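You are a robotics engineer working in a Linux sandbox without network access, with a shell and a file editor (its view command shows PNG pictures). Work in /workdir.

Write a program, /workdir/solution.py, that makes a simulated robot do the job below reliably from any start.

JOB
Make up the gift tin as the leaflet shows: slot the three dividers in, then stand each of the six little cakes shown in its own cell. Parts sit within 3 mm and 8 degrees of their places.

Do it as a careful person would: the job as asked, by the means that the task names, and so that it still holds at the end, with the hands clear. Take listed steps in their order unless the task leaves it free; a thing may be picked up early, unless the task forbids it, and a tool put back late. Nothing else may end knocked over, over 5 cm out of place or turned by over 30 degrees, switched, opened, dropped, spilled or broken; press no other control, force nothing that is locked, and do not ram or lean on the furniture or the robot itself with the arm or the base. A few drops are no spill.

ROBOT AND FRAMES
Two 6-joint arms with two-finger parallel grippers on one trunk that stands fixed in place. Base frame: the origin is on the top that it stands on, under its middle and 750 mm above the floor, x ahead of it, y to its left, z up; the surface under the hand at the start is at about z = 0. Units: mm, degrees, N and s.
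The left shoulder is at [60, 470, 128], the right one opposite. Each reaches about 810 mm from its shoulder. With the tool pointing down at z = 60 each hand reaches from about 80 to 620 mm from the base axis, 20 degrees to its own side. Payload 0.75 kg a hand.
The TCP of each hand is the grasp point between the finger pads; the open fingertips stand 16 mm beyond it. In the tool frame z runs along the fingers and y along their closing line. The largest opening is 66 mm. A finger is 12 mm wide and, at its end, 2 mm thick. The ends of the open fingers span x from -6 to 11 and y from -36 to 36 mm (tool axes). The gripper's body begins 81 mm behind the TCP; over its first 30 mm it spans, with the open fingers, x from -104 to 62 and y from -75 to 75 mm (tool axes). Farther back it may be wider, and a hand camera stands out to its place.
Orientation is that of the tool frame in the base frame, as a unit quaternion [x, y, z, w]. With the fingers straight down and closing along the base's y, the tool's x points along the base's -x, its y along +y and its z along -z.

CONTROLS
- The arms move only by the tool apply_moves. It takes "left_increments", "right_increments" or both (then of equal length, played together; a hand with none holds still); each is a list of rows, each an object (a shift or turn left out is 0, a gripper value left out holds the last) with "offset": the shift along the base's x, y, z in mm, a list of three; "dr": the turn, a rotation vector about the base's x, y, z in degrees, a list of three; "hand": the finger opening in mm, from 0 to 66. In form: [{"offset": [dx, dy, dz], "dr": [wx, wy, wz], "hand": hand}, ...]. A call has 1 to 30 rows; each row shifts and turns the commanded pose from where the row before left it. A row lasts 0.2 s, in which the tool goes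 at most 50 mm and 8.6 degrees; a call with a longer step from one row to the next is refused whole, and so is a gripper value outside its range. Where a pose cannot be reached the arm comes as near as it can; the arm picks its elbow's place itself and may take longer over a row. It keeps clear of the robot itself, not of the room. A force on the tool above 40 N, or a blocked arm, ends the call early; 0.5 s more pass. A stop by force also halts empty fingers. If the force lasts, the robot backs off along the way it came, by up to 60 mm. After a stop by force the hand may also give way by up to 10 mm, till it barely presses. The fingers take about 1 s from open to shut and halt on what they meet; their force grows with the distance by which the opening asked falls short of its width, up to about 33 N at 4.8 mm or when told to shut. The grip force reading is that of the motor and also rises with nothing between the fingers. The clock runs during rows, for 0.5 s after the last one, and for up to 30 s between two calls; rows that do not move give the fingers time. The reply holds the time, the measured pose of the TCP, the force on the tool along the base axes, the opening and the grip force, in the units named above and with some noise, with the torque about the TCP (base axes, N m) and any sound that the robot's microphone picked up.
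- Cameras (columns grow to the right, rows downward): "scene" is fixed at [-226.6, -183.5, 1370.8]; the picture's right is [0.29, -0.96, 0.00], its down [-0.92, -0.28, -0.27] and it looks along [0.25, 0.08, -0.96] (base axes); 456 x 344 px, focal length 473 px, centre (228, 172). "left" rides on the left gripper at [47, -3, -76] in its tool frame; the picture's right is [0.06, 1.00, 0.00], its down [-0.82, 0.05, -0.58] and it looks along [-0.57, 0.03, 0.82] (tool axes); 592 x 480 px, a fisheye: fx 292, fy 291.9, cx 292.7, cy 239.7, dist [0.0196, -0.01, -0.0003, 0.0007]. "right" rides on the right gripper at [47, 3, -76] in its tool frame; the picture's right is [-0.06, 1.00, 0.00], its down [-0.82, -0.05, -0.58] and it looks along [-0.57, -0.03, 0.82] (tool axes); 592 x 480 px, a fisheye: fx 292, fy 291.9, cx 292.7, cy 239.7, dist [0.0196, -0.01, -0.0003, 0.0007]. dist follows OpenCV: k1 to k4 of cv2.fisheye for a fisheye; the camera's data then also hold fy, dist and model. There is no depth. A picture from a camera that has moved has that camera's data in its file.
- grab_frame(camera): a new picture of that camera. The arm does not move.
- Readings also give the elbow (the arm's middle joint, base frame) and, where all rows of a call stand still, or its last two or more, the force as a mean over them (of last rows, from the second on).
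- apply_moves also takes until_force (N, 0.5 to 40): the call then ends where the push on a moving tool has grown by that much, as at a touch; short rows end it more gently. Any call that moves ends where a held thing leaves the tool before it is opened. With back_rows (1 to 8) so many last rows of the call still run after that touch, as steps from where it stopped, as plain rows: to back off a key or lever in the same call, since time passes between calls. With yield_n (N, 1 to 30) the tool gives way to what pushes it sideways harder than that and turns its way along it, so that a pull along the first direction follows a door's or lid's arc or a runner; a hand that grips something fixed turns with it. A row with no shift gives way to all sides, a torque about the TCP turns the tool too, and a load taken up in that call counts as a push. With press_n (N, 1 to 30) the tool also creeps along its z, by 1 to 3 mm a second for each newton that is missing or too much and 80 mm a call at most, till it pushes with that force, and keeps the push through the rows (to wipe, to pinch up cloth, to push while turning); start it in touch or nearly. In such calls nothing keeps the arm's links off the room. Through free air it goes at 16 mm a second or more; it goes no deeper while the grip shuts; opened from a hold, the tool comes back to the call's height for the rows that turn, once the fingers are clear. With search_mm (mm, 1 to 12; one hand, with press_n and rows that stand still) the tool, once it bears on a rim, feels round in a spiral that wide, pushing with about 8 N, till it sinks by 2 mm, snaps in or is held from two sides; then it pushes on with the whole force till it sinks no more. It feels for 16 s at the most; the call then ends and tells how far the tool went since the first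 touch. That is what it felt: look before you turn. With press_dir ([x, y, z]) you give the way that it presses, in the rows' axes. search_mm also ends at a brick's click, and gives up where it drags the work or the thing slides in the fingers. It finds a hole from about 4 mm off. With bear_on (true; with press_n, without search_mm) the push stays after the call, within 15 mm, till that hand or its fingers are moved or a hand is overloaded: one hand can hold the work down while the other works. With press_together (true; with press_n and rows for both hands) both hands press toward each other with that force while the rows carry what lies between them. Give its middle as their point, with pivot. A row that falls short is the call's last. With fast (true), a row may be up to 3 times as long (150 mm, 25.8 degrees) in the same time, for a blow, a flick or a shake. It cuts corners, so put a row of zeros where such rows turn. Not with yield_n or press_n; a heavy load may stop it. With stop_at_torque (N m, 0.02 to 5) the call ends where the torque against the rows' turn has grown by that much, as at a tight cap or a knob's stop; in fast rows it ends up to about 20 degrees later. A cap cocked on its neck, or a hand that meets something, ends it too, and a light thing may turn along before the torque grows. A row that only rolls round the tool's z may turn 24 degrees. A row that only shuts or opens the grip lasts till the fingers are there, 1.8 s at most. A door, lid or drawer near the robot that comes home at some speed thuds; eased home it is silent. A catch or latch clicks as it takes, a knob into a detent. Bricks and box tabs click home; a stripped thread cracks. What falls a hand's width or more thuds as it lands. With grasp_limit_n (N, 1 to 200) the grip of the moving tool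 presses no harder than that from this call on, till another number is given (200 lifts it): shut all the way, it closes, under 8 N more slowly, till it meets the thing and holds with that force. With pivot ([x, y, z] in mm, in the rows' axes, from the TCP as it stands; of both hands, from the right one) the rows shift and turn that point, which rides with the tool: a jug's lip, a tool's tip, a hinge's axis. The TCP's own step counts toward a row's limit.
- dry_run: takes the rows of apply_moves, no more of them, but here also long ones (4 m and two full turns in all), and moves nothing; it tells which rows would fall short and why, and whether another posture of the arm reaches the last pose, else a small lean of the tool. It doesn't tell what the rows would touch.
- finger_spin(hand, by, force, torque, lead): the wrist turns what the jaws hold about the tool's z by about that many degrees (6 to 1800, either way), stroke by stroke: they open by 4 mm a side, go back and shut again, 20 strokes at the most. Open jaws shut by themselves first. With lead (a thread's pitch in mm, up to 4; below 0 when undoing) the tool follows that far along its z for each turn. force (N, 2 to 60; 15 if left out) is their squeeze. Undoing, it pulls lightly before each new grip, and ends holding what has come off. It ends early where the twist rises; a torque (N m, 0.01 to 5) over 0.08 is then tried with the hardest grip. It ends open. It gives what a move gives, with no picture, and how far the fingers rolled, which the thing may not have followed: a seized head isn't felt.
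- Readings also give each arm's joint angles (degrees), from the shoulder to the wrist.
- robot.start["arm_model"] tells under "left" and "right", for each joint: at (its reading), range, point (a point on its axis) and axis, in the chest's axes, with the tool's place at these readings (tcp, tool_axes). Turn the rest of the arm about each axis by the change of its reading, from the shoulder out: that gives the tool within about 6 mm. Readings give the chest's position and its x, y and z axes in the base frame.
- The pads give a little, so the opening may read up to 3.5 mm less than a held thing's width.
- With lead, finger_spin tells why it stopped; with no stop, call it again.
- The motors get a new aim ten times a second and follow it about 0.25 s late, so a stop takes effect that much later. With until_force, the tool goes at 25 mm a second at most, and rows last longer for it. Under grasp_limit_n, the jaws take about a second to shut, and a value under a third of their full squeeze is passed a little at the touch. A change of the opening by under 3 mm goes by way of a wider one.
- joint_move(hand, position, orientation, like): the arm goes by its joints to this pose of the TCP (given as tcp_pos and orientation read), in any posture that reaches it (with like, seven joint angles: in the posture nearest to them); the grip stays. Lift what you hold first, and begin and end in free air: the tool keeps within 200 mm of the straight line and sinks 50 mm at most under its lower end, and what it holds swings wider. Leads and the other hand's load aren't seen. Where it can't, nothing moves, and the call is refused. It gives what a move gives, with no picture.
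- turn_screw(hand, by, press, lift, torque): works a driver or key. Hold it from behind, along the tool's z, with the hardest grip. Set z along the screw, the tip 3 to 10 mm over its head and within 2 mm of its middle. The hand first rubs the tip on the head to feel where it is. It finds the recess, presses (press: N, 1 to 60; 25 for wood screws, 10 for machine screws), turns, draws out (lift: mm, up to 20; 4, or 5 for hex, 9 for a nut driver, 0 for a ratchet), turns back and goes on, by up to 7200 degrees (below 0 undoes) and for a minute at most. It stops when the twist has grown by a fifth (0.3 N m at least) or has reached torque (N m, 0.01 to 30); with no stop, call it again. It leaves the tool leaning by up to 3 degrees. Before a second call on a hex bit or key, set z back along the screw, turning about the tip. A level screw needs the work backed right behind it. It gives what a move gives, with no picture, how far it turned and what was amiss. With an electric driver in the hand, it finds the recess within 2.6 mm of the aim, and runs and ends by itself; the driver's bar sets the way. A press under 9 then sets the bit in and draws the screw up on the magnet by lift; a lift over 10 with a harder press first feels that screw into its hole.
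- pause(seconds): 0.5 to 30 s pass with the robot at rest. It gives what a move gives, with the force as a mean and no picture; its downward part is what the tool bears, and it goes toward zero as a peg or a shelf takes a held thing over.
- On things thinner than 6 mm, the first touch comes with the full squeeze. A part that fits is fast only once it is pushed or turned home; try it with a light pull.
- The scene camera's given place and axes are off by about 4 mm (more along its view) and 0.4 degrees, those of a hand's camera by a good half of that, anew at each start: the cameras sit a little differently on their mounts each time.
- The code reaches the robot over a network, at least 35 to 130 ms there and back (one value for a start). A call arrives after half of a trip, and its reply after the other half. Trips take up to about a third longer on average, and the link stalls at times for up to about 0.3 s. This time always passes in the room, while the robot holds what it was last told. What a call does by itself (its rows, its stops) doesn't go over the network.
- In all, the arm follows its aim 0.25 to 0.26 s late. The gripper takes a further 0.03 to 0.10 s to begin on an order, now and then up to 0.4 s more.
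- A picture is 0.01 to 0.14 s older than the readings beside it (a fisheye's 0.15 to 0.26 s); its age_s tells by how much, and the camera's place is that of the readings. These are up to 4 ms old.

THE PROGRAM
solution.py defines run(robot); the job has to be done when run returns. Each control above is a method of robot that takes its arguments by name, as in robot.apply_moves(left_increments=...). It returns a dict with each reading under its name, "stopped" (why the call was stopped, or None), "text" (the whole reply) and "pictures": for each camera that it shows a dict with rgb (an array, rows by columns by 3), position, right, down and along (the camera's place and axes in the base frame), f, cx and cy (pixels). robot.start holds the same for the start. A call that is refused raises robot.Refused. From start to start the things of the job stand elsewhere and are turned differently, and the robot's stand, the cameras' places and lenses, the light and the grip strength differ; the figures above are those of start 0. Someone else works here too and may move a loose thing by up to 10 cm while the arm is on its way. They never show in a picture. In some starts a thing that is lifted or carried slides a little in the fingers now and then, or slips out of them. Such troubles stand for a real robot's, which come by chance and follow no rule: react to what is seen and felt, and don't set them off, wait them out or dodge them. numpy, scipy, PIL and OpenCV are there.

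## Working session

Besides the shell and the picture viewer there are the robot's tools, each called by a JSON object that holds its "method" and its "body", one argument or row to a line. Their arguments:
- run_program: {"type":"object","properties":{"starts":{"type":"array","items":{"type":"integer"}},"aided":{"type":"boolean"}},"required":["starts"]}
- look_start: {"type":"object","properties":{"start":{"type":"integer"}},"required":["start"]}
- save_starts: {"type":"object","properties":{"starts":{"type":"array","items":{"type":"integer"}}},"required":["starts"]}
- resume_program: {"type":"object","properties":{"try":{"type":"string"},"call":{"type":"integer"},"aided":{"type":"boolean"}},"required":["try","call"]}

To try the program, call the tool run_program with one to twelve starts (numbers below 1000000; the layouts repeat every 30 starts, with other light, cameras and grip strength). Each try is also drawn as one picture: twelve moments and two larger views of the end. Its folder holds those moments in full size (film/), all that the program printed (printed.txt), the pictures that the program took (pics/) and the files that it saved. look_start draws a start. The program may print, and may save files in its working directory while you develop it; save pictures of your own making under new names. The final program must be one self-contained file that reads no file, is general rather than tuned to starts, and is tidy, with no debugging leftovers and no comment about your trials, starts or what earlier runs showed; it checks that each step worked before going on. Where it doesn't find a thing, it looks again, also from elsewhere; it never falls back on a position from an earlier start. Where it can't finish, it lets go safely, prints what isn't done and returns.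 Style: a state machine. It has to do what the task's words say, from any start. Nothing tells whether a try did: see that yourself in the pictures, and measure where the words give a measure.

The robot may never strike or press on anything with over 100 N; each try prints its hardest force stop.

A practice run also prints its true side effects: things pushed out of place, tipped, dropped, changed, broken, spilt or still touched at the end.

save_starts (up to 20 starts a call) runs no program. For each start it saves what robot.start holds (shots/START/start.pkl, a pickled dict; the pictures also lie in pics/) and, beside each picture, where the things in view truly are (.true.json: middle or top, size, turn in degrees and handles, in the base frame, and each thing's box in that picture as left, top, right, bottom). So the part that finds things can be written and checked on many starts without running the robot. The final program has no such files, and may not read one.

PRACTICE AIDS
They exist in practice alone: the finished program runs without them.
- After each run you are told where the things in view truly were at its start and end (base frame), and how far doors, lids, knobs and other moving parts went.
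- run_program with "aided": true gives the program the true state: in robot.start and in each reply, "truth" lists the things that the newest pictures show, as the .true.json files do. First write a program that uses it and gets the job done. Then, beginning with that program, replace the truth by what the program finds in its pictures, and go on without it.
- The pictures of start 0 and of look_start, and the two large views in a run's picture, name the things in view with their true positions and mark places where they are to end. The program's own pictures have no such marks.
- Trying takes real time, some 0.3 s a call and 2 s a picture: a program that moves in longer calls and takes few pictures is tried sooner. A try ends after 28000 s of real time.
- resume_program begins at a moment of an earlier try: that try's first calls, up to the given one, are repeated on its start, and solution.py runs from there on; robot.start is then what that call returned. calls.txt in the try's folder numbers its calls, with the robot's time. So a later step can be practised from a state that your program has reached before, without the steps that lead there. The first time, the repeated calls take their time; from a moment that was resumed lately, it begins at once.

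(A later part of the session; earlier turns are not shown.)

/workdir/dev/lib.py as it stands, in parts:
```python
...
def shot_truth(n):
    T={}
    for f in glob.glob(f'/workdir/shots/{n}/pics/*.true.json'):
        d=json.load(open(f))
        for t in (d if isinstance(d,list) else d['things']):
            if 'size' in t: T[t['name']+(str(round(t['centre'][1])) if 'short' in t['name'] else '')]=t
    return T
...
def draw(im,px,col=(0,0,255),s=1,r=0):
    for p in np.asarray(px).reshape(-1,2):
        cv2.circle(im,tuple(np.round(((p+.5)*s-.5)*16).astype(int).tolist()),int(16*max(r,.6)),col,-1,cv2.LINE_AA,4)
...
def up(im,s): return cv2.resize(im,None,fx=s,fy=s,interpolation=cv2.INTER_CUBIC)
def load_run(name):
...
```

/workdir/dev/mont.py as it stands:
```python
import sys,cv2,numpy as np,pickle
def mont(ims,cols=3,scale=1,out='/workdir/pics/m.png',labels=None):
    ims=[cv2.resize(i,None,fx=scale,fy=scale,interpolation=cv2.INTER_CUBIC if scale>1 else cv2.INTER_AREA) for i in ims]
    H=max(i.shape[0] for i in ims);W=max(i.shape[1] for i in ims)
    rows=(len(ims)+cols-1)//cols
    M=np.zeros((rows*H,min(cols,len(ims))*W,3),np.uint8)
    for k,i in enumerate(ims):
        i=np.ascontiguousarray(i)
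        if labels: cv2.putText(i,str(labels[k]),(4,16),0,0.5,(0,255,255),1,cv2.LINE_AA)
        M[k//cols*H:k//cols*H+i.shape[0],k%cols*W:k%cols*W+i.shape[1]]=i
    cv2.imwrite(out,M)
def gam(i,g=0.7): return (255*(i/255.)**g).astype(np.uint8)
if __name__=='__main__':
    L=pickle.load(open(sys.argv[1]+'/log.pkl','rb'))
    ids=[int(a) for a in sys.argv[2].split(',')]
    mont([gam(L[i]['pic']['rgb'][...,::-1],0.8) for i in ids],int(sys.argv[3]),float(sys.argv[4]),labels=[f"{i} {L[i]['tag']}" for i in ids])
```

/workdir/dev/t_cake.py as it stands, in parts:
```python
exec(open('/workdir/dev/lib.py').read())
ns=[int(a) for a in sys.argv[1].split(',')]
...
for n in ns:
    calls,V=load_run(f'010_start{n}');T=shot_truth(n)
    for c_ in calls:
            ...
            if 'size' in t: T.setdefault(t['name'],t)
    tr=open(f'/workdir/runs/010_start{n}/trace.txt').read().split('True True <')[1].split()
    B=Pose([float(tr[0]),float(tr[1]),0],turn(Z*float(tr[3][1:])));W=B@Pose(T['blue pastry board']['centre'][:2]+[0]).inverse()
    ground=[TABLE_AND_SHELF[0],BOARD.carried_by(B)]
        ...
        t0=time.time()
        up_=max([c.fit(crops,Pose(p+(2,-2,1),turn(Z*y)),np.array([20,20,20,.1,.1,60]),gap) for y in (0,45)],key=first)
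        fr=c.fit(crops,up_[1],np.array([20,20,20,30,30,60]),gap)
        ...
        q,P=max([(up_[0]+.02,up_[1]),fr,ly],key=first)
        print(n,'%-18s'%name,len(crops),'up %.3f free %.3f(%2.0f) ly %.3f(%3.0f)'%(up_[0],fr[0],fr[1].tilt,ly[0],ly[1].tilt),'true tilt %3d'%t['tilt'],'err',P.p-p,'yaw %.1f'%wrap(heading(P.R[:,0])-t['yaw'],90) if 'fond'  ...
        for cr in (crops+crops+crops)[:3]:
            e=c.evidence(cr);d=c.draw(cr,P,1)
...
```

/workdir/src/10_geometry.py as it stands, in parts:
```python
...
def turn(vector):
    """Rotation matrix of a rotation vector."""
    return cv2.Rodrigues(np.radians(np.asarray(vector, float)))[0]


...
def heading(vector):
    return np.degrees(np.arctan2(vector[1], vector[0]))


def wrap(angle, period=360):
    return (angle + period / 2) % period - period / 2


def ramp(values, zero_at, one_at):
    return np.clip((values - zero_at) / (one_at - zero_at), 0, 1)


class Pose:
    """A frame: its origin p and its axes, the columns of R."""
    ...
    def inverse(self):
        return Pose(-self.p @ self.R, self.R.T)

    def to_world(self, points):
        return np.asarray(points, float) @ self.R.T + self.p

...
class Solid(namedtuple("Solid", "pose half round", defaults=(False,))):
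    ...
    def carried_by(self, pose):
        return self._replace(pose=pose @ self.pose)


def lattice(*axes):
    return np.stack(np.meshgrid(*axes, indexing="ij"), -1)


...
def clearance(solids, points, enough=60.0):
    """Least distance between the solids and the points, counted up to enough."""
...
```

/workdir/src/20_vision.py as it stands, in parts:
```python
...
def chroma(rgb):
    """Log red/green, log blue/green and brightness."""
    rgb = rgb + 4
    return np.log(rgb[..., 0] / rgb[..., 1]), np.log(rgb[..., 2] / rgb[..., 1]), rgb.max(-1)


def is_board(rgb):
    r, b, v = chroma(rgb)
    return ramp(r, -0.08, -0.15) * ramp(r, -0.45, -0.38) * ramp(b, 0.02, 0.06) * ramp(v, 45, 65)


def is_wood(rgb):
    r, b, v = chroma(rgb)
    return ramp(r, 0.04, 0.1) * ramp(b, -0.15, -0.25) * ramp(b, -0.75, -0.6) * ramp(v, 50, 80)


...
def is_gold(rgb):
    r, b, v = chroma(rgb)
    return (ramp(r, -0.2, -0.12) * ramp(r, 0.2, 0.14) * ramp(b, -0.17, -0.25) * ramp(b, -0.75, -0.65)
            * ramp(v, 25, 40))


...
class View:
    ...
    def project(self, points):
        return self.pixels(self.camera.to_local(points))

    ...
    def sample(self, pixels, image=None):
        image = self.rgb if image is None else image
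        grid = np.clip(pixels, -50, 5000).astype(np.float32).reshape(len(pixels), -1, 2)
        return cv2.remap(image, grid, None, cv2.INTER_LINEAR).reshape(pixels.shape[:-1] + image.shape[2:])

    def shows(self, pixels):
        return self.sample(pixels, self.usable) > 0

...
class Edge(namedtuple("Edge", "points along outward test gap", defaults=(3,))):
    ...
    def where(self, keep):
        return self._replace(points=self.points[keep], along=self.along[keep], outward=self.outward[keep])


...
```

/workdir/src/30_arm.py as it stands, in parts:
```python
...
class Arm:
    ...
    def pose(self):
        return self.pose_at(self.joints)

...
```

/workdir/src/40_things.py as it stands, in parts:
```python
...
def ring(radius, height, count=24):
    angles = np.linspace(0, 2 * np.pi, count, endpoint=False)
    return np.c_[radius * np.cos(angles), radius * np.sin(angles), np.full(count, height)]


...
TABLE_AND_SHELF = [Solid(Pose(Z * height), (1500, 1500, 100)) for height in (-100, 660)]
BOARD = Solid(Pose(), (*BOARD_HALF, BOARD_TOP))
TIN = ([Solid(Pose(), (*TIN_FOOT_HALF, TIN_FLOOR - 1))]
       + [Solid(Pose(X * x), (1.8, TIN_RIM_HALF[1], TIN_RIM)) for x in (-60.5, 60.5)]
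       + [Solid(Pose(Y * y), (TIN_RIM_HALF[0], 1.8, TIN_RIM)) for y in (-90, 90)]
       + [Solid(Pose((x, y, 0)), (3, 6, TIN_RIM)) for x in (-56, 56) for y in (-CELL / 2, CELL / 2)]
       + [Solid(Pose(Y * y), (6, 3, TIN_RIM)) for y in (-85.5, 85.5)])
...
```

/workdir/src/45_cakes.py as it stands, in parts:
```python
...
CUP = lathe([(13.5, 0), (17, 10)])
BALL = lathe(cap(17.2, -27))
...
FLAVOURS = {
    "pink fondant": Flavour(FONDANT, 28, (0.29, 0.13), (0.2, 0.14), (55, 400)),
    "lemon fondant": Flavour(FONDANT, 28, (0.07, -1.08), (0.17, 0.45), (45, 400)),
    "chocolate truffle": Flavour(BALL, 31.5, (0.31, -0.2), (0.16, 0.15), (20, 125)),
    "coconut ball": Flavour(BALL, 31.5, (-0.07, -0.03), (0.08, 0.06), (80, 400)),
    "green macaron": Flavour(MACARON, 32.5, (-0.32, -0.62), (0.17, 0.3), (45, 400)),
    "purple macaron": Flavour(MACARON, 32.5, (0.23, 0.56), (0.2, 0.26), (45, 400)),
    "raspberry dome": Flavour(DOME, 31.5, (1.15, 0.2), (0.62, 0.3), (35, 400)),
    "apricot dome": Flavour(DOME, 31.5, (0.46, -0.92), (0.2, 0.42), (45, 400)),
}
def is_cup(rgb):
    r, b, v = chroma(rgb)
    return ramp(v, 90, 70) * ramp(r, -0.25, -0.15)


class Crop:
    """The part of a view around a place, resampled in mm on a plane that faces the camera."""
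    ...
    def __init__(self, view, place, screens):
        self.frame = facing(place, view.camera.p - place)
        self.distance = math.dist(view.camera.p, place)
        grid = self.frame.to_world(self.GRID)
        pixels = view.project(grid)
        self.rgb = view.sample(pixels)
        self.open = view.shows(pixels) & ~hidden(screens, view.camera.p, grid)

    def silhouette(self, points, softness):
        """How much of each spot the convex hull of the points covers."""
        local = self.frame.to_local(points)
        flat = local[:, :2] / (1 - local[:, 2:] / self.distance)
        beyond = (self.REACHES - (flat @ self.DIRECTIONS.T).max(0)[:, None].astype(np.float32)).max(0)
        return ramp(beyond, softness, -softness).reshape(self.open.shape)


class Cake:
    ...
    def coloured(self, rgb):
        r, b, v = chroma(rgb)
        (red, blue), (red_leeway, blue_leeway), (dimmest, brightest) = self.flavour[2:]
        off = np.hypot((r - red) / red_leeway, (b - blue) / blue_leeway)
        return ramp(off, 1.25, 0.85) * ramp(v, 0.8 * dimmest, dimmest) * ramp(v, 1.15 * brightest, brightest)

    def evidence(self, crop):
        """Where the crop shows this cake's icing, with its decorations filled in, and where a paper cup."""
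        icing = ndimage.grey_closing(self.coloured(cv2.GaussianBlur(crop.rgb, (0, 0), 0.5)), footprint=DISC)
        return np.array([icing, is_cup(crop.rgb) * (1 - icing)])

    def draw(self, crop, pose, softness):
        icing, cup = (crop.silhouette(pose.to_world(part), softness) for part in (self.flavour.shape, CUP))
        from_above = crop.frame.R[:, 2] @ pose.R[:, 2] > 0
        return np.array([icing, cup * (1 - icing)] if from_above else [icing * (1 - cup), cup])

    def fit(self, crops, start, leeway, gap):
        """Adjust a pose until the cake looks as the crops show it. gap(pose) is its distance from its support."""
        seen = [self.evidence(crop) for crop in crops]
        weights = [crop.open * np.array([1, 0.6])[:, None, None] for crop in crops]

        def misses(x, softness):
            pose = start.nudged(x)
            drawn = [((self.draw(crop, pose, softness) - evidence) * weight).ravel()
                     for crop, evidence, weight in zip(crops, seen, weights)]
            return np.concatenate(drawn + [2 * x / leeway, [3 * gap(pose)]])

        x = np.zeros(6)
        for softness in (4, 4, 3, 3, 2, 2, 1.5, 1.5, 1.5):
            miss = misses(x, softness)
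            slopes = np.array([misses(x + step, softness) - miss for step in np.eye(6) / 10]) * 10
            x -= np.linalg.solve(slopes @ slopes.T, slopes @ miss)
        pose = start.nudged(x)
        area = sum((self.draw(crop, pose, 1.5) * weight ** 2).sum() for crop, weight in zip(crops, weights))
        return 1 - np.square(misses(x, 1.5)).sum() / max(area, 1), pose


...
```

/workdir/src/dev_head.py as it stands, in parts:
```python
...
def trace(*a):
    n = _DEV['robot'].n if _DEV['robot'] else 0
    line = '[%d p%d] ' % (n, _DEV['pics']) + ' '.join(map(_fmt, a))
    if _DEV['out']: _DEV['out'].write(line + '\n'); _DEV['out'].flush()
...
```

View /workdir/pics/m.png

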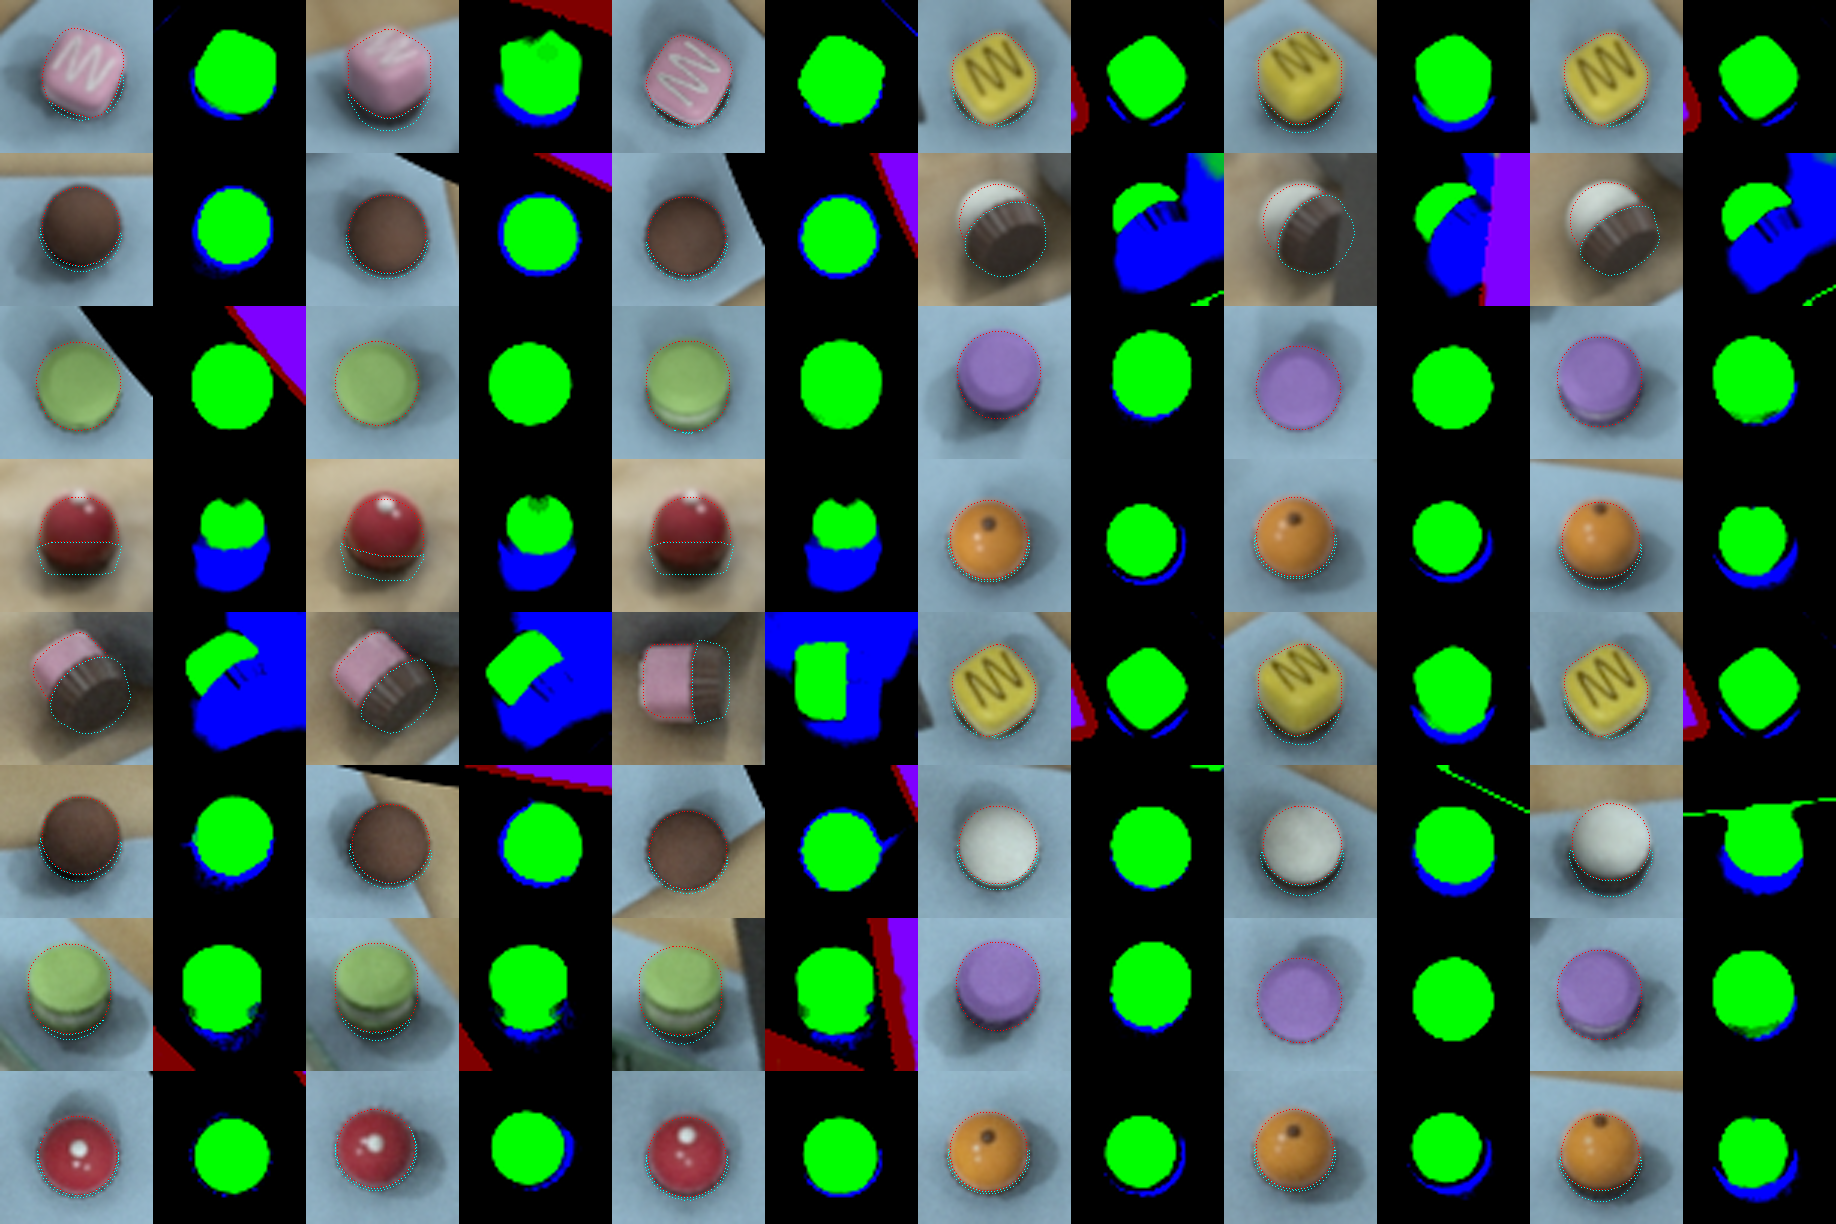

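```bash
cd /workdir && cat > dev/t_col.py <<'EOF'
exec(open('/workdir/dev/lib.py').read())
S={};ims=[]
for n in (0,3,4,11,14,22):
    calls,V=load_run(f'010_start{n}');T=shot_truth(n)
    for c_ in calls:
        for t in c_[2].get('truth') or []:
            if 'size' in t: T.setdefault(t['name'],t)
    tr=open(f'/workdir/runs/010_start{n}/trace.txt').read().split('True True <')[1].split()
    B=Pose([float(tr[0]),float(tr[1]),0],turn(Z*float(tr[3][1:])));W=B@Pose(T['blue pastry board']['centre'][:2]+[0]).inverse()
    ground=[TABLE_AND_SHELF[0],BOARD.carried_by(B)]
    for name in FLAVOURS:
        t=[t for k,t in T.items() if k.startswith(name)][0];c=Cake(name);p=W.to_world(t['centre'])
        ks=(7,8,12,13,11,14,15,16,17)
        crops=[(k,Crop(V[k],p,[s.carried_by(B) for s in TIN[1:5]])) for k in ks]
        crops=[(k,cr) for k,cr in crops if cr.open[12:-12,12:-12].mean()>.9];ks=[k for k,_ in crops];crops=[c_ for _,c_ in crops]
        gap=lambda pose:clearance(ground,pose.to_world(c.points))
        if t['tilt']<3: q,P=c.fit(crops,Pose(p,turn(Z*t['yaw'])),np.array([20,20,20,.1,.1,.1]),gap)
        else: q,P=max([c.fit(crops,Pose(p,turn(Z*y)@turn(Y*t['tilt'])),np.array([.3,.3,.3,.3,.3,60]),gap) for y in range(0,360,60)],key=first)
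        for k,cr in zip(ks,crops):
            d=c.draw(cr,P,2.0)
            S.setdefault(name,[]).append(cr.rgb[(d[0]>.99)&cr.open]);S.setdefault('cup' if t['tilt']<50 else 'cup lying',[]).append(cr.rgb[(d[1]>.99)&cr.open])
            S.setdefault('bg',[]).append(cr.rgb[(d.sum(0)<.01)&cr.open&(np.linalg.norm(Crop.GRID,axis=-1)<26)])
        if 'fond' in name and t['tilt']<3:
            k=min(ks,key=lambda k:math.dist(V[k].camera.p,p))
            g=lattice(np.arange(20,-20,-.2),np.arange(20,-20,-.2),[14.5])[:,:,0]
            ims.append(gam(np.clip(V[k].sample(V[k].project(P.to_world(g))),0,255)[...,::-1],.8))
        if 'truff' in name and t['tilt']>50:
            for cr in crops: ims.append(up(gam(np.clip(cr.rgb[...,::-1],0,255),.7),4)[:200,:200])
pickle.dump(S,open('/workdir/dev/cols.pkl','wb'))
plots=[]
for k,v in S.items():
    v=np.vstack(v);r,b,V_=chroma(v)
    print('%-18s'%k,len(v),np.percentile(r,(2,10,50,90,98)),np.percentile(b,(2,10,50,90,98)),np.percentile(V_,(2,10,50,90,98)).astype(int))
def plot(keys,rng,vmax):
    H=np.zeros((400,400,3))
    for ch,ks in enumerate(keys):
        v=np.vstack(sum((S[k] for k in ks),[]));r,b,V_=chroma(v);m=V_<vmax
        H[...,ch]=np.histogram2d(-b[m],r[m],100,[[-rng,rng],[-rng,rng]])[0].repeat(4,0).repeat(4,1)
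    H=(np.clip(np.log1p(H)/5,0,1)*255).astype(np.uint8)
    for t in np.arange(-.5,.51,.1):
        u=int(200+t/rng*200)
        if 0<=u<400: H[u,::4]=128 if abs(t)>.01 else 255;H[::4,u]=128 if abs(t)>.01 else 255
    return H
mont(ims,8,1,out='/workdir/pics/a.png')
mont([plot((['bg'],['cup','cup lying'],['chocolate truffle']),.6,110),plot((['bg'],['cup'],['cup lying']),.6,60),plot((['bg'],['coconut ball'],['pink fondant']),.6,400),plot((['bg'],['green macaron'],['lemon fondant']),1.2,400)],4,1,out='/workdir/pics/b.png')
cv2.imwrite('/workdir/pics/m.png',np.vstack([cv2.imread('/workdir/pics/a.png'),cv2.imread('/workdir/pics/b.png')]))
EOF
python dev/t_col.py
```

```text
pink fondant       13889 [0.02 0.08 0.24 0.33 0.4 ] [0.03 0.06 0.14 0.19 0.21] [ 75  96 166 190 200]
cup                1210 [-0.22 -0.14 -0.04  0.24  0.46] [-0.37 -0.27  0.03  0.1   0.13] [20 23 31 41 51]
bg                 150450 [-0.28 -0.26 -0.25  0.1   0.14] [-0.33 -0.27  0.12  0.13  0.14] [ 55  95 145 176 188]
lemon fondant      8586 [0.02 0.04 0.06 0.11 0.14] [-1.51 -1.22 -1.01 -0.74 -0.57] [ 78 103 151 188 217]
chocolate truffle  14469 [0.18 0.25 0.3  0.35 0.39] [-0.28 -0.24 -0.2  -0.15 -0.11] [28 39 64 80 85]
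cup lying          7964 [0.02 0.05 0.12 0.19 0.23] [-0.28 -0.18 -0.1  -0.04 -0.  ] [ 29  34  46  76 119]
coconut ball       8421 [-0.1  -0.09 -0.07 -0.06 -0.04] [-0.08 -0.05 -0.03 -0.02 -0.01] [100 129 182 210 221]
green macaron      12478 [-0.36 -0.34 -0.32 -0.2  -0.11] [-0.7  -0.68 -0.64 -0.29 -0.13] [ 77 111 152 170 180]
purple macaron     19934 [-0.07  0.08  0.23  0.26  0.27] [0.05 0.36 0.57 0.61 0.63] [ 66  95 160 176 184]
raspberry dome     12208 [0.05 0.65 1.15 1.33 1.44] [-0.09  0.03  0.17  0.26  0.31] [ 61  77 120 151 187]
apricot dome       13694 [0.32 0.39 0.45 0.48 0.5 ] [-1.09 -1.02 -0.89 -0.63 -0.42] [ 82 104 154 188 201]
```

View /workdir/pics/m.png

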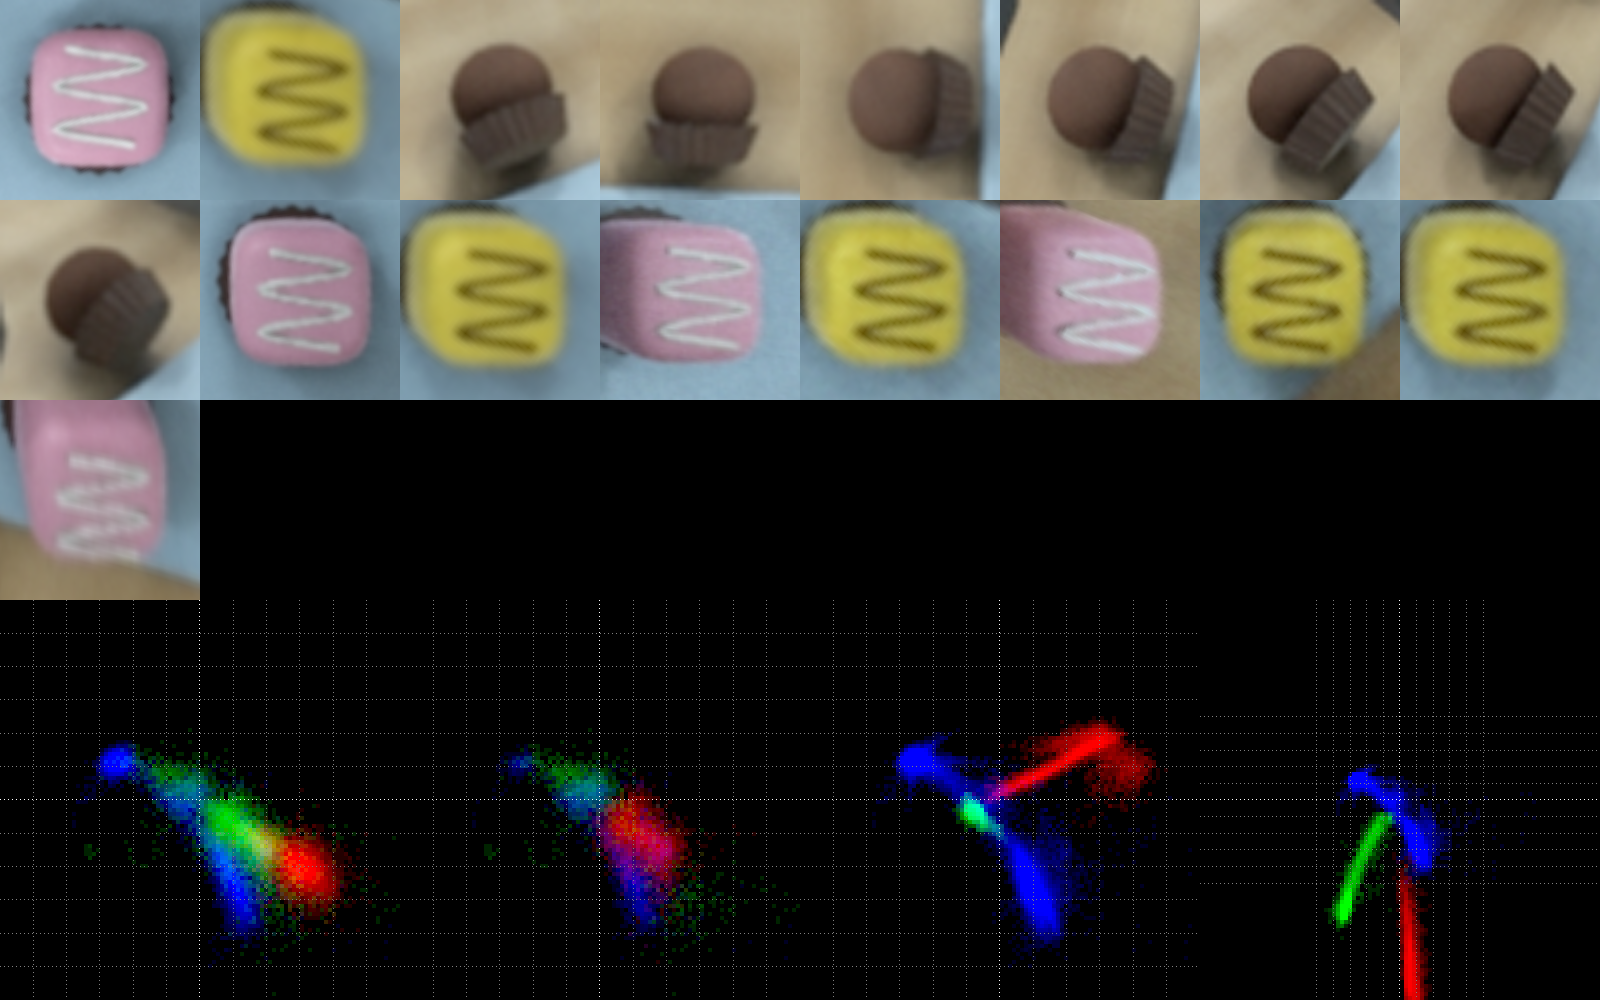

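```bash
cd /workdir && python - <<'EOF'
s=open('src/45_cakes.py').read()
s=s.replace("(0.31, -0.2), (0.16, 0.15), (20, 125)","(0.33, -0.2), (0.125, 0.14), (20, 125)")
s=s.replace("(1.15, 0.2), (0.62, 0.3), (35, 400)","(1.15, 0.05), (0.62, 0.55), (35, 400)")
s=s.replace("(0.07, -1.08), (0.17, 0.45), (45, 400)","(0.07, -1.15), (0.2, 0.52), (45, 400)")
s=s.replace("(0.46, -0.92), (0.2, 0.42), (45, 400)","(0.46, -0.9), (0.24, 0.46), (45, 400)")
s=s.replace("(0.29, 0.13), (0.2, 0.14), (55, 400)","(0.29, 0.12), (0.2, 0.16), (55, 400)")
s=s.replace("return ramp(v, 90, 70) * ramp(r, -0.25, -0.15)","return np.maximum(ramp(v, 60, 45), ramp(v, 130, 100) * ramp(r + b, -0.12, -0.07) * ramp(r, -0.02, 0.04))")
s=s.replace("""            drawn = [((self.draw(crop, pose, softness) - evidence) * weight).ravel()
                     for crop, evidence, weight in zip(crops, seen, weights)]
            return np.concatenate(drawn + [2 * x / leeway, [3 * gap(pose)]])
""","""            miss = (np.array([self.draw(crop, pose, softness) for crop in crops]) - seen) * weights
            miss[:, 1] *= np.where(miss[:, 1] > 0, 0.8, 0.4)  # other things are dark too
            return np.r_[miss.ravel(), 2 * x / leeway, 3 * gap(pose)]
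""").replace("""        seen = [self.evidence(crop) for crop in crops]
        weights = [crop.open * np.array([1, 0.6])[:, None, None] for crop in crops]
""","""        seen = np.array([self.evidence(crop) for crop in crops])
        weights = np.array([crop.open for crop in crops])[:, None]
""").replace("""        area = sum((self.draw(crop, pose, 1.5) * weight ** 2).sum() for crop, weight in zip(crops, weights))
""","""        area = sum((self.draw(crop, pose, 1.5) * crop.open).sum() for crop in crops)
""").replace("""

DISC =""","""
    def turned_to_piping(self, view, pose):
        \"\"\"How well the zigzag on a fondant's top is seen, and the pose with its strokes along x.\"\"\"
        top = lattice(*2 * [np.arange(-15, 15.1, 0.5)], [14.5])[:, :, 0]

        def likeness(turned):
            green = view.sample(view.project(turned.to_world(top)))[..., 1]
            return np.abs(cv2.matchTemplate(green, ZIGZAG, cv2.TM_CCOEFF_NORMED)).max(), turned

        return max((likeness(pose @ Pose(R=turn(Z * yaw))) for yaw in range(-90, 90, 2)), key=first)


def zigzag():
    along = np.linspace(-10.3, 10.3, 300)
    curve = np.c_[-8.5 * np.sin(along * np.pi / 4.55), along]
    spots = lattice(np.arange(-9, 9.1, 0.5), np.arange(-10.5, 10.6, 0.5))
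    return np.exp(-np.square(spots[:, :, None] - curve).sum(-1).min(-1) / 1.5).astype(np.float32)


ZIGZAG = zigzag()
DISC =""")
open('src/45_cakes.py','w').write(s)
s=open('dev/t_cake.py').read()
s=s.replace("        print(n,'%-18s'","""        zz=''
        if 'fond' in name and P.tilt<40:
            zz=' '.join('%.2f:%.0f'%(q_,wrap(heading(P_.R[:,0])-t['yaw']-90,180)) for k in (7,8,12,13,11,14,16) if V[k].shows(V[k].project(P.to_world(ring(12,14)))).all() for q_,P_ in [c.turned_to_piping(V[k],P)])
        if 'apri' in name or 'purp' in name: continue
        print(n,'%-18s'""").replace("'yaw %.1f'%wrap(heading(P.R[:,0])-t['yaw'],90) if 'fond' in name else '','%.1fs'%(time.time()-t0))","zz)").replace("        for cr in (crops+crops+crops)[:3]:","        for cr in (crops+crops+crops)[:3]*(t['tilt']>0 or bool(q<.85)):")
open('dev/t_cake.py','w').write(s)
EOF
python dev/t_cake.py 3,14,0,4,11,22
```

```text
3 pink fondant       3 up 0.938 free 0.941( 4) ly 0.872( 61) true tilt   0 err [-0.22 -0.59  0.25] 0.73:1 0.57:1 0.76:-1
3 lemon fondant      2 up 0.874 free 0.892(17) ly 0.831( 87) true tilt   0 err [ 0.82 -0.9  -0.52] 0.83:0 0.79:0
3 chocolate truffle  3 up 0.897 free 0.873( 6) ly 0.829( 36) true tilt   0 err [ 0.33 -0.36 -1.32] 
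3 coconut ball       3 up 0.390 free 0.893(99) ly 0.915(100) true tilt 102 err [-0.1   0.94  0.12] 
3 green macaron      3 up 0.957 free 0.961( 3) ly 0.889( 54) true tilt   0 err [ 0.18 -0.55  0.95] 
3 raspberry dome     2 up 0.912 free 0.915( 6) ly 0.894( 30) true tilt   0 err [-1.8  0.7 -0.2] 
14 pink fondant       3 up 0.515 free 0.512(19) ly 0.898( 94) true tilt  99 err [-0.64  0.79  0.64] 
14 lemon fondant      2 up 0.879 free 0.894(16) ly 0.831( 88) true tilt   0 err [ 1.02 -0.92 -0.56] 0.85:0 0.81:2
14 chocolate truffle  3 up 0.940 free 0.939( 4) ly 0.913(  8) true tilt   0 err [-0.73 -0.29 -1.21] 
14 coconut ball       3 up 0.889 free 0.905(11) ly 0.890( 16) true tilt   0 err [ 0.44 -0.81 -0.07] 
14 green macaron      3 up 0.927 free 0.928( 2) ly 0.887( 57) true tilt   0 err [1.22 1.15 0.73] 
14 raspberry dome     3 up 0.928 free 0.931( 5) ly 0.899( 24) true tilt   0 err [0.02 0.15 0.24] 
0 pink fondant       3 up 0.951 free 0.954( 3) ly 0.875( 63) true tilt   0 err [-0.24 -0.27  0.35] 0.68:-1 0.62:1 0.75:1
0 lemon fondant      2 up 0.878 free 0.888(15) ly 0.831( 87) true tilt   0 err [ 0.74 -0.85 -0.53] 0.83:1 0.74:1
0 chocolate truffle  3 up 0.866 free 0.890(33) ly 0.887( 57) true tilt  72 err [1.25 0.21 2.35] 
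0 coconut ball       3 up 0.932 free 0.946( 8) ly 0.927( 13) true tilt   0 err [ 0.24 -0.34 -0.53] 
0 green macaron      3 up 0.948 free 0.954( 8) ly 0.914( 45) true tilt   0 err [ 0.82 -0.79  0.83] 
0 raspberry dome     3 up 0.918 free 0.915( 7) ly 0.904( 19) true tilt   0 err [-0.11  0.31  0.24] 
4 pink fondant       3 up 0.947 free 0.947( 1) ly 0.855( 63) true tilt   0 err [-0.08 -0.16 -0.06] 0.75:1 0.80:1 0.78:3 0.78:3 0.78:3 0.73:3 0.82:1
4 lemon fondant      3 up 0.887 free 0.913(19) ly 0.861( 87) true tilt   0 err [-0.12 -0.4   2.79] 0.68:3 0.48:5
4 chocolate truffle  3 up 0.886 free 0.875( 1) ly 0.825( 31) true tilt   0 err [ 0.43  0.03 -1.27] 
4 coconut ball       3 up 0.886 free 0.904(13) ly 0.890( 17) true tilt   0 err [ 0.32 -0.71 -0.09] 
4 green macaron      3 up 0.940 free 0.941( 2) ly 0.900( 61) true tilt   0 err [ 1.36 -0.58  0.9 ] 
4 raspberry dome     3 up 0.236 free 0.939(107) ly 0.965(108) true tilt 108 err [-0.3   0.22  1.14] 
11 pink fondant       3 up 0.940 free 0.946( 4) ly 0.840( 47) true tilt   0 err [-0.64  0.06  0.69] 0.67:-2 0.77:0 0.77:0
11 lemon fondant      3 up 0.902 free 0.906( 4) ly 0.833( 57) true tilt   0 err [1.46 0.83 0.13] 0.82:-1 0.78:1 0.84:1 0.73:-1
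11 chocolate truffle  3 up 0.885 free 0.886( 6) ly 0.870( 16) true tilt   0 err [ 0.28 -0.06 -0.94] 
11 coconut ball       3 up 0.930 free 0.941( 8) ly 0.927( 13) true tilt   0 err [ 0.32 -0.26 -0.11] 
11 green macaron      2 up 0.400 free 0.526(60) ly 0.815(107) true tilt  94 err [-0.67 -0.01  1.56] 
11 raspberry dome     3 up 0.902 free 0.910( 7) ly 0.881( 26) true tilt   0 err [-0.18 -0.57  0.6 ] 
22 pink fondant       3 up 0.919 free 0.923( 4) ly 0.862( 67) true tilt   0 err [-0.91 -0.61  0.48] 0.74:1 0.51:3 0.78:1
22 lemon fondant      3 up 0.884 free 0.925(10) ly 0.845( 43) true tilt  22 err [-2.4  -0.52 -0.73] 0.48:7 0.85:3 0.82:3 0.73:3 0.63:5
22 chocolate truffle  3 up 0.912 free 0.914( 3) ly 0.845( 33) true tilt   0 err [-0.21 -0.21 -1.19] 
22 coconut ball       3 up 0.769 free 0.785( 8) ly 0.765( 11) true tilt   0 err [ 1.34  0.88 -0.32] 
22 green macaron      3 up 0.948 free 0.951( 5) ly 0.908( 54) true tilt   0 err [ 0.54 -0.46  1.25] 
22 raspberry dome     3 up 0.912 free 0.944(14) ly 0.929( 24) true tilt  20 err [-1.18 -0.03 -0.12] 
```

View /workdir/pics/m.png

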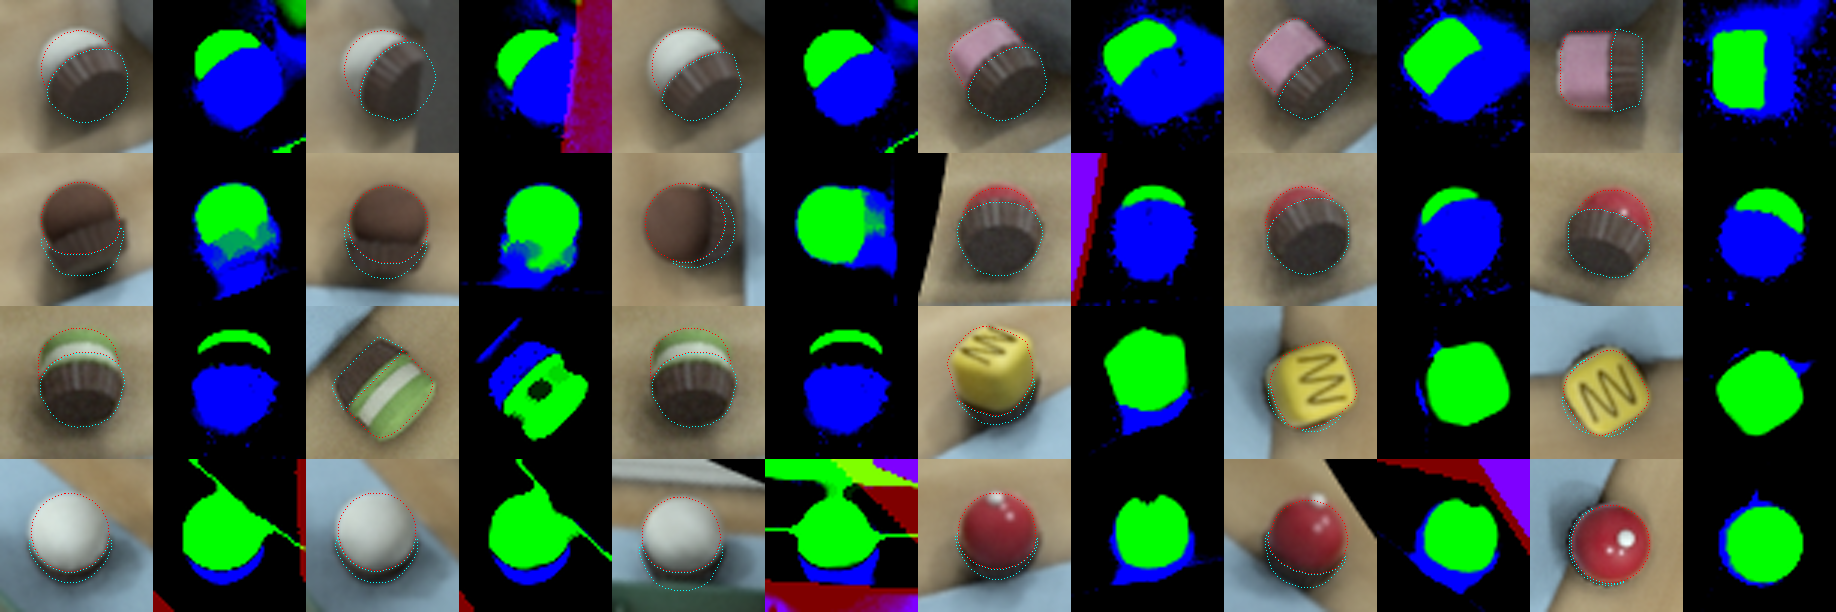

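```bash
cd /workdir && python - <<'EOF'
s=open('src/45_cakes.py').read()
a=s.index("    def evidence(");b=s.index("    def fit(")
s=s[:a]+'''    def evidence(self, crop):
        """Where the crop shows this cake's icing, and where icing or a paper cup."""
        icing = ndimage.grey_opening(self.coloured(crop.rgb), 3)
        whole = ndimage.grey_opening(np.maximum(icing, is_cup(crop.rgb)), 2)
        disc = cv2.getStructuringElement(cv2.MORPH_ELLIPSE, 2 * (3 if self.flavour.shape is BALL else 7,))
        return np.array([cv2.morphologyEx(part, cv2.MORPH_CLOSE, disc) for part in (icing, whole)])

    def draw(self, crop, pose, softness):
        icing, cup = (crop.silhouette(pose.to_world(part), softness) for part in (self.flavour.shape, CUP))
        from_above = crop.frame.R[:, 2] @ pose.R[:, 2] > 0
        return np.array([icing if from_above else icing * (1 - cup), np.minimum(icing + cup, 1)])

'''+s[b:]
s=s.replace("        self.rgb = view.sample(pixels)\n","        self.rgb = cv2.GaussianBlur(view.sample(pixels), (0, 0), 0.6)\n")
s=s.replace("miss[:, 1] *= np.where(miss[:, 1] > 0, 0.8, 0.4)","miss[:, 1] *= np.where(miss[:, 1] > 0, 1.2, 0.8)").replace("(self.draw(crop, pose, 1.5) * crop.open)","(self.draw(crop, pose, 1.5) * crop.open)")
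s=s.replace("(0.33, -0.2), (0.125, 0.14), (20, 125)","(0.36, -0.22), (0.125, 0.16), (20, 125)")
open('src/45_cakes.py','w').write(s)
s=open('dev/t_cake.py').read()
s=s.replace("np.array([20,20,20,.1,.1,60]),gap)","np.array([20,20,20,.1,.1,60]),lambda pose:2*clearance(ground,pose.to_world([(0,0,-16)])))")
s=s.replace("if 'apri' in name or 'purp' in name: continue","if 'apri' in name or 'purp' in name or (t['tilt']==0 and up_[0]>.88 and fr[0]-up_[0]<.015): continue")
open('dev/t_cake.py','w').write(s)
EOF
python dev/t_cake.py 3,14,0,4,11,22 | cut -c1-125
```

```text
3 lemon fondant      2 up 0.802 free 0.804(29) ly 0.759(100) true tilt   0 err [ 1.38 -0.95 -0.29] 0.83:1 0.78:1
3 coconut ball       3 up 0.610 free 0.818(90) ly 0.874(101) true tilt 102 err [0.35 0.86 0.39] 
14 pink fondant       3 up 0.626 free 0.635(12) ly 0.793( 96) true tilt  99 err [-0.43  0.9   0.66] 
14 lemon fondant      2 up 0.808 free 0.826(17) ly 0.752(101) true tilt   0 err [ 1.02 -0.89 -0.36] 0.85:-0 0.79:2
14 green macaron      3 up 0.819 free 0.814( 2) ly 0.776( 61) true tilt   0 err [1.4  0.99 0.73] 
0 lemon fondant      2 up 0.814 free 0.832(17) ly 0.764( 96) true tilt   0 err [ 0.69 -0.69 -0.38] 0.81:-0 0.74:-0
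0 chocolate truffle  3 up 0.792 free 0.914(76) ly 0.921( 76) true tilt  72 err [1.17 0.24 0.08] 
0 green macaron      3 up 0.851 free 0.871(20) ly 0.782( 85) true tilt   0 err [ 1.61 -1.07  0.76] 
4 lemon fondant      3 up 0.819 free 0.861(23) ly 0.812(102) true tilt   0 err [ 0.19 -1.43  2.39] 0.69:4 0.42:5
4 green macaron      3 up 0.829 free 0.827( 3) ly 0.762( 86) true tilt   0 err [ 2.27 -0.62  0.65] 
4 raspberry dome     3 up 0.604 free 0.759(78) ly 0.950(110) true tilt 108 err [-0.1   0.07  0.82] 
11 lemon fondant      3 up 0.862 free 0.864( 3) ly 0.772( 84) true tilt   0 err [ 1.85  0.51 -0.19] 0.83:-0 0.79:2 0.83:2 0.7
11 chocolate truffle  3 up 0.867 free 0.872( 3) ly 0.781( 69) true tilt   0 err [ 1.   -0.52 -1.11] 
11 green macaron      2 up 0.487 free 0.496(11) ly 0.642(115) true tilt  94 err [-0.31 -0.15  1.35] 
22 lemon fondant      3 up 0.876 free 0.901(11) ly 0.766( 80) true tilt  22 err [-1.98 -1.39 -0.67] 0.70:11 0.78:-1 0.81:1 0.
22 coconut ball       3 up 0.847 free 0.853( 6) ly 0.840(  7) true tilt   0 err [ 1.03  0.86 -0.84] 
22 raspberry dome     3 up 0.891 free 0.952(21) ly 0.929( 29) true tilt  20 err [-0.78 -0.05 -0.4 ] 
```

View /workdir/pics/m.png

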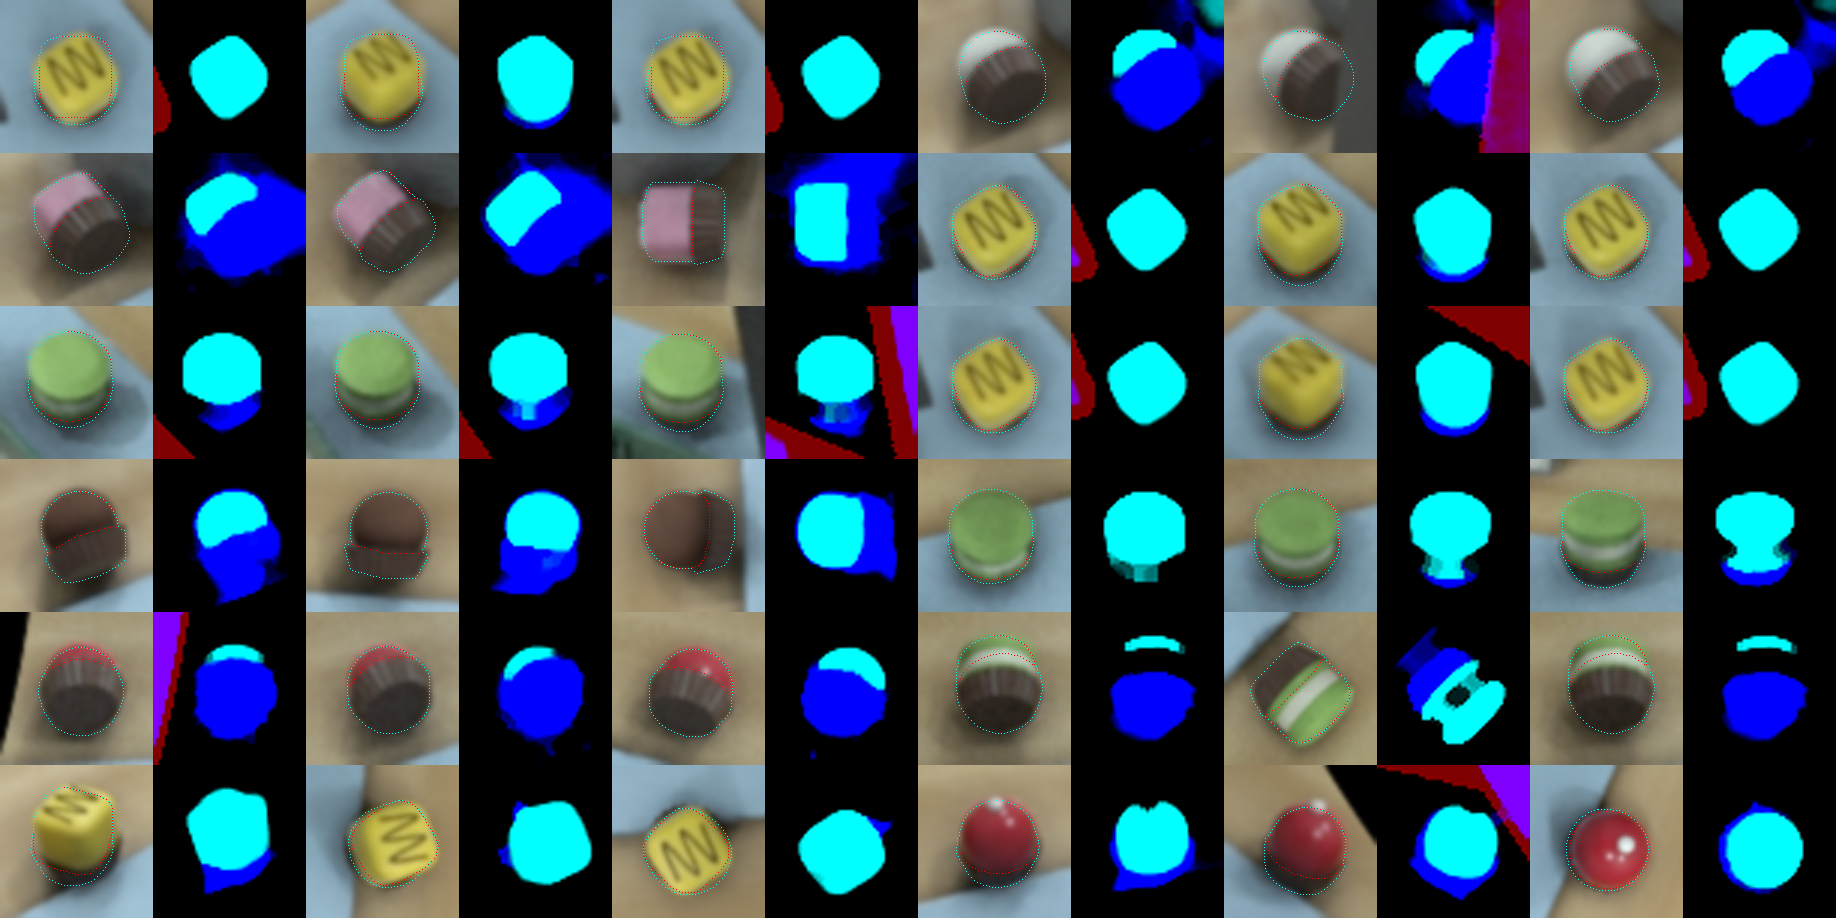

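```bash
cd /workdir && python - <<'EOF'
s=open('src/45_cakes.py').read()
s=s.replace("""        weights = np.array([crop.open for crop in crops])[:, None]
""","""        weights = np.array([crop.open * np.clip(whole + crop.background, 0.3, 1)
                            for crop, (_, whole) in zip(crops, seen)])[:, None]
""").replace("""        self.open = view""","""        self.background = is_board(self.rgb) + is_wood(self.rgb) + is_gold(self.rgb) * 0
        self.open = view""")
open('src/45_cakes.py','w').write(s)
EOF
python dev/t_cake.py 3,14,0,4,11,22 | cut -c1-125
```

```text
3 coconut ball       3 up 0.675 free 0.908(99) ly 0.924(100) true tilt 102 err [-0.16  0.76  0.27] 
14 pink fondant       3 up 0.654 free 0.708(52) ly 0.818( 96) true tilt  99 err [-0.54  0.93  0.66] 
0 chocolate truffle  3 up 0.798 free 0.920(76) ly 0.928( 77) true tilt  72 err [1.49 0.18 0.01] 
4 raspberry dome     3 up 0.617 free 0.879(94) ly 0.965(109) true tilt 108 err [-0.19  0.22  1.04] 
11 green macaron      2 up 0.753 free 0.794(46) ly 0.946( 96) true tilt  94 err [-2.05 -0.09 -0.2 ] 
11 raspberry dome     3 up 0.945 free 0.965(14) ly 0.957( 25) true tilt   0 err [-0.82  0.36  2.69] 
22 lemon fondant      3 up 0.899 free 0.946(21) ly 0.830( 75) true tilt  22 err [-0.78 -1.48  0.71] 0.77:9 0.79:5 0.83:3 0.79
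22 raspberry dome     3 up 0.902 free 0.966(19) ly 0.954( 24) true tilt  20 err [-0.77  0.02  0.16] 
```

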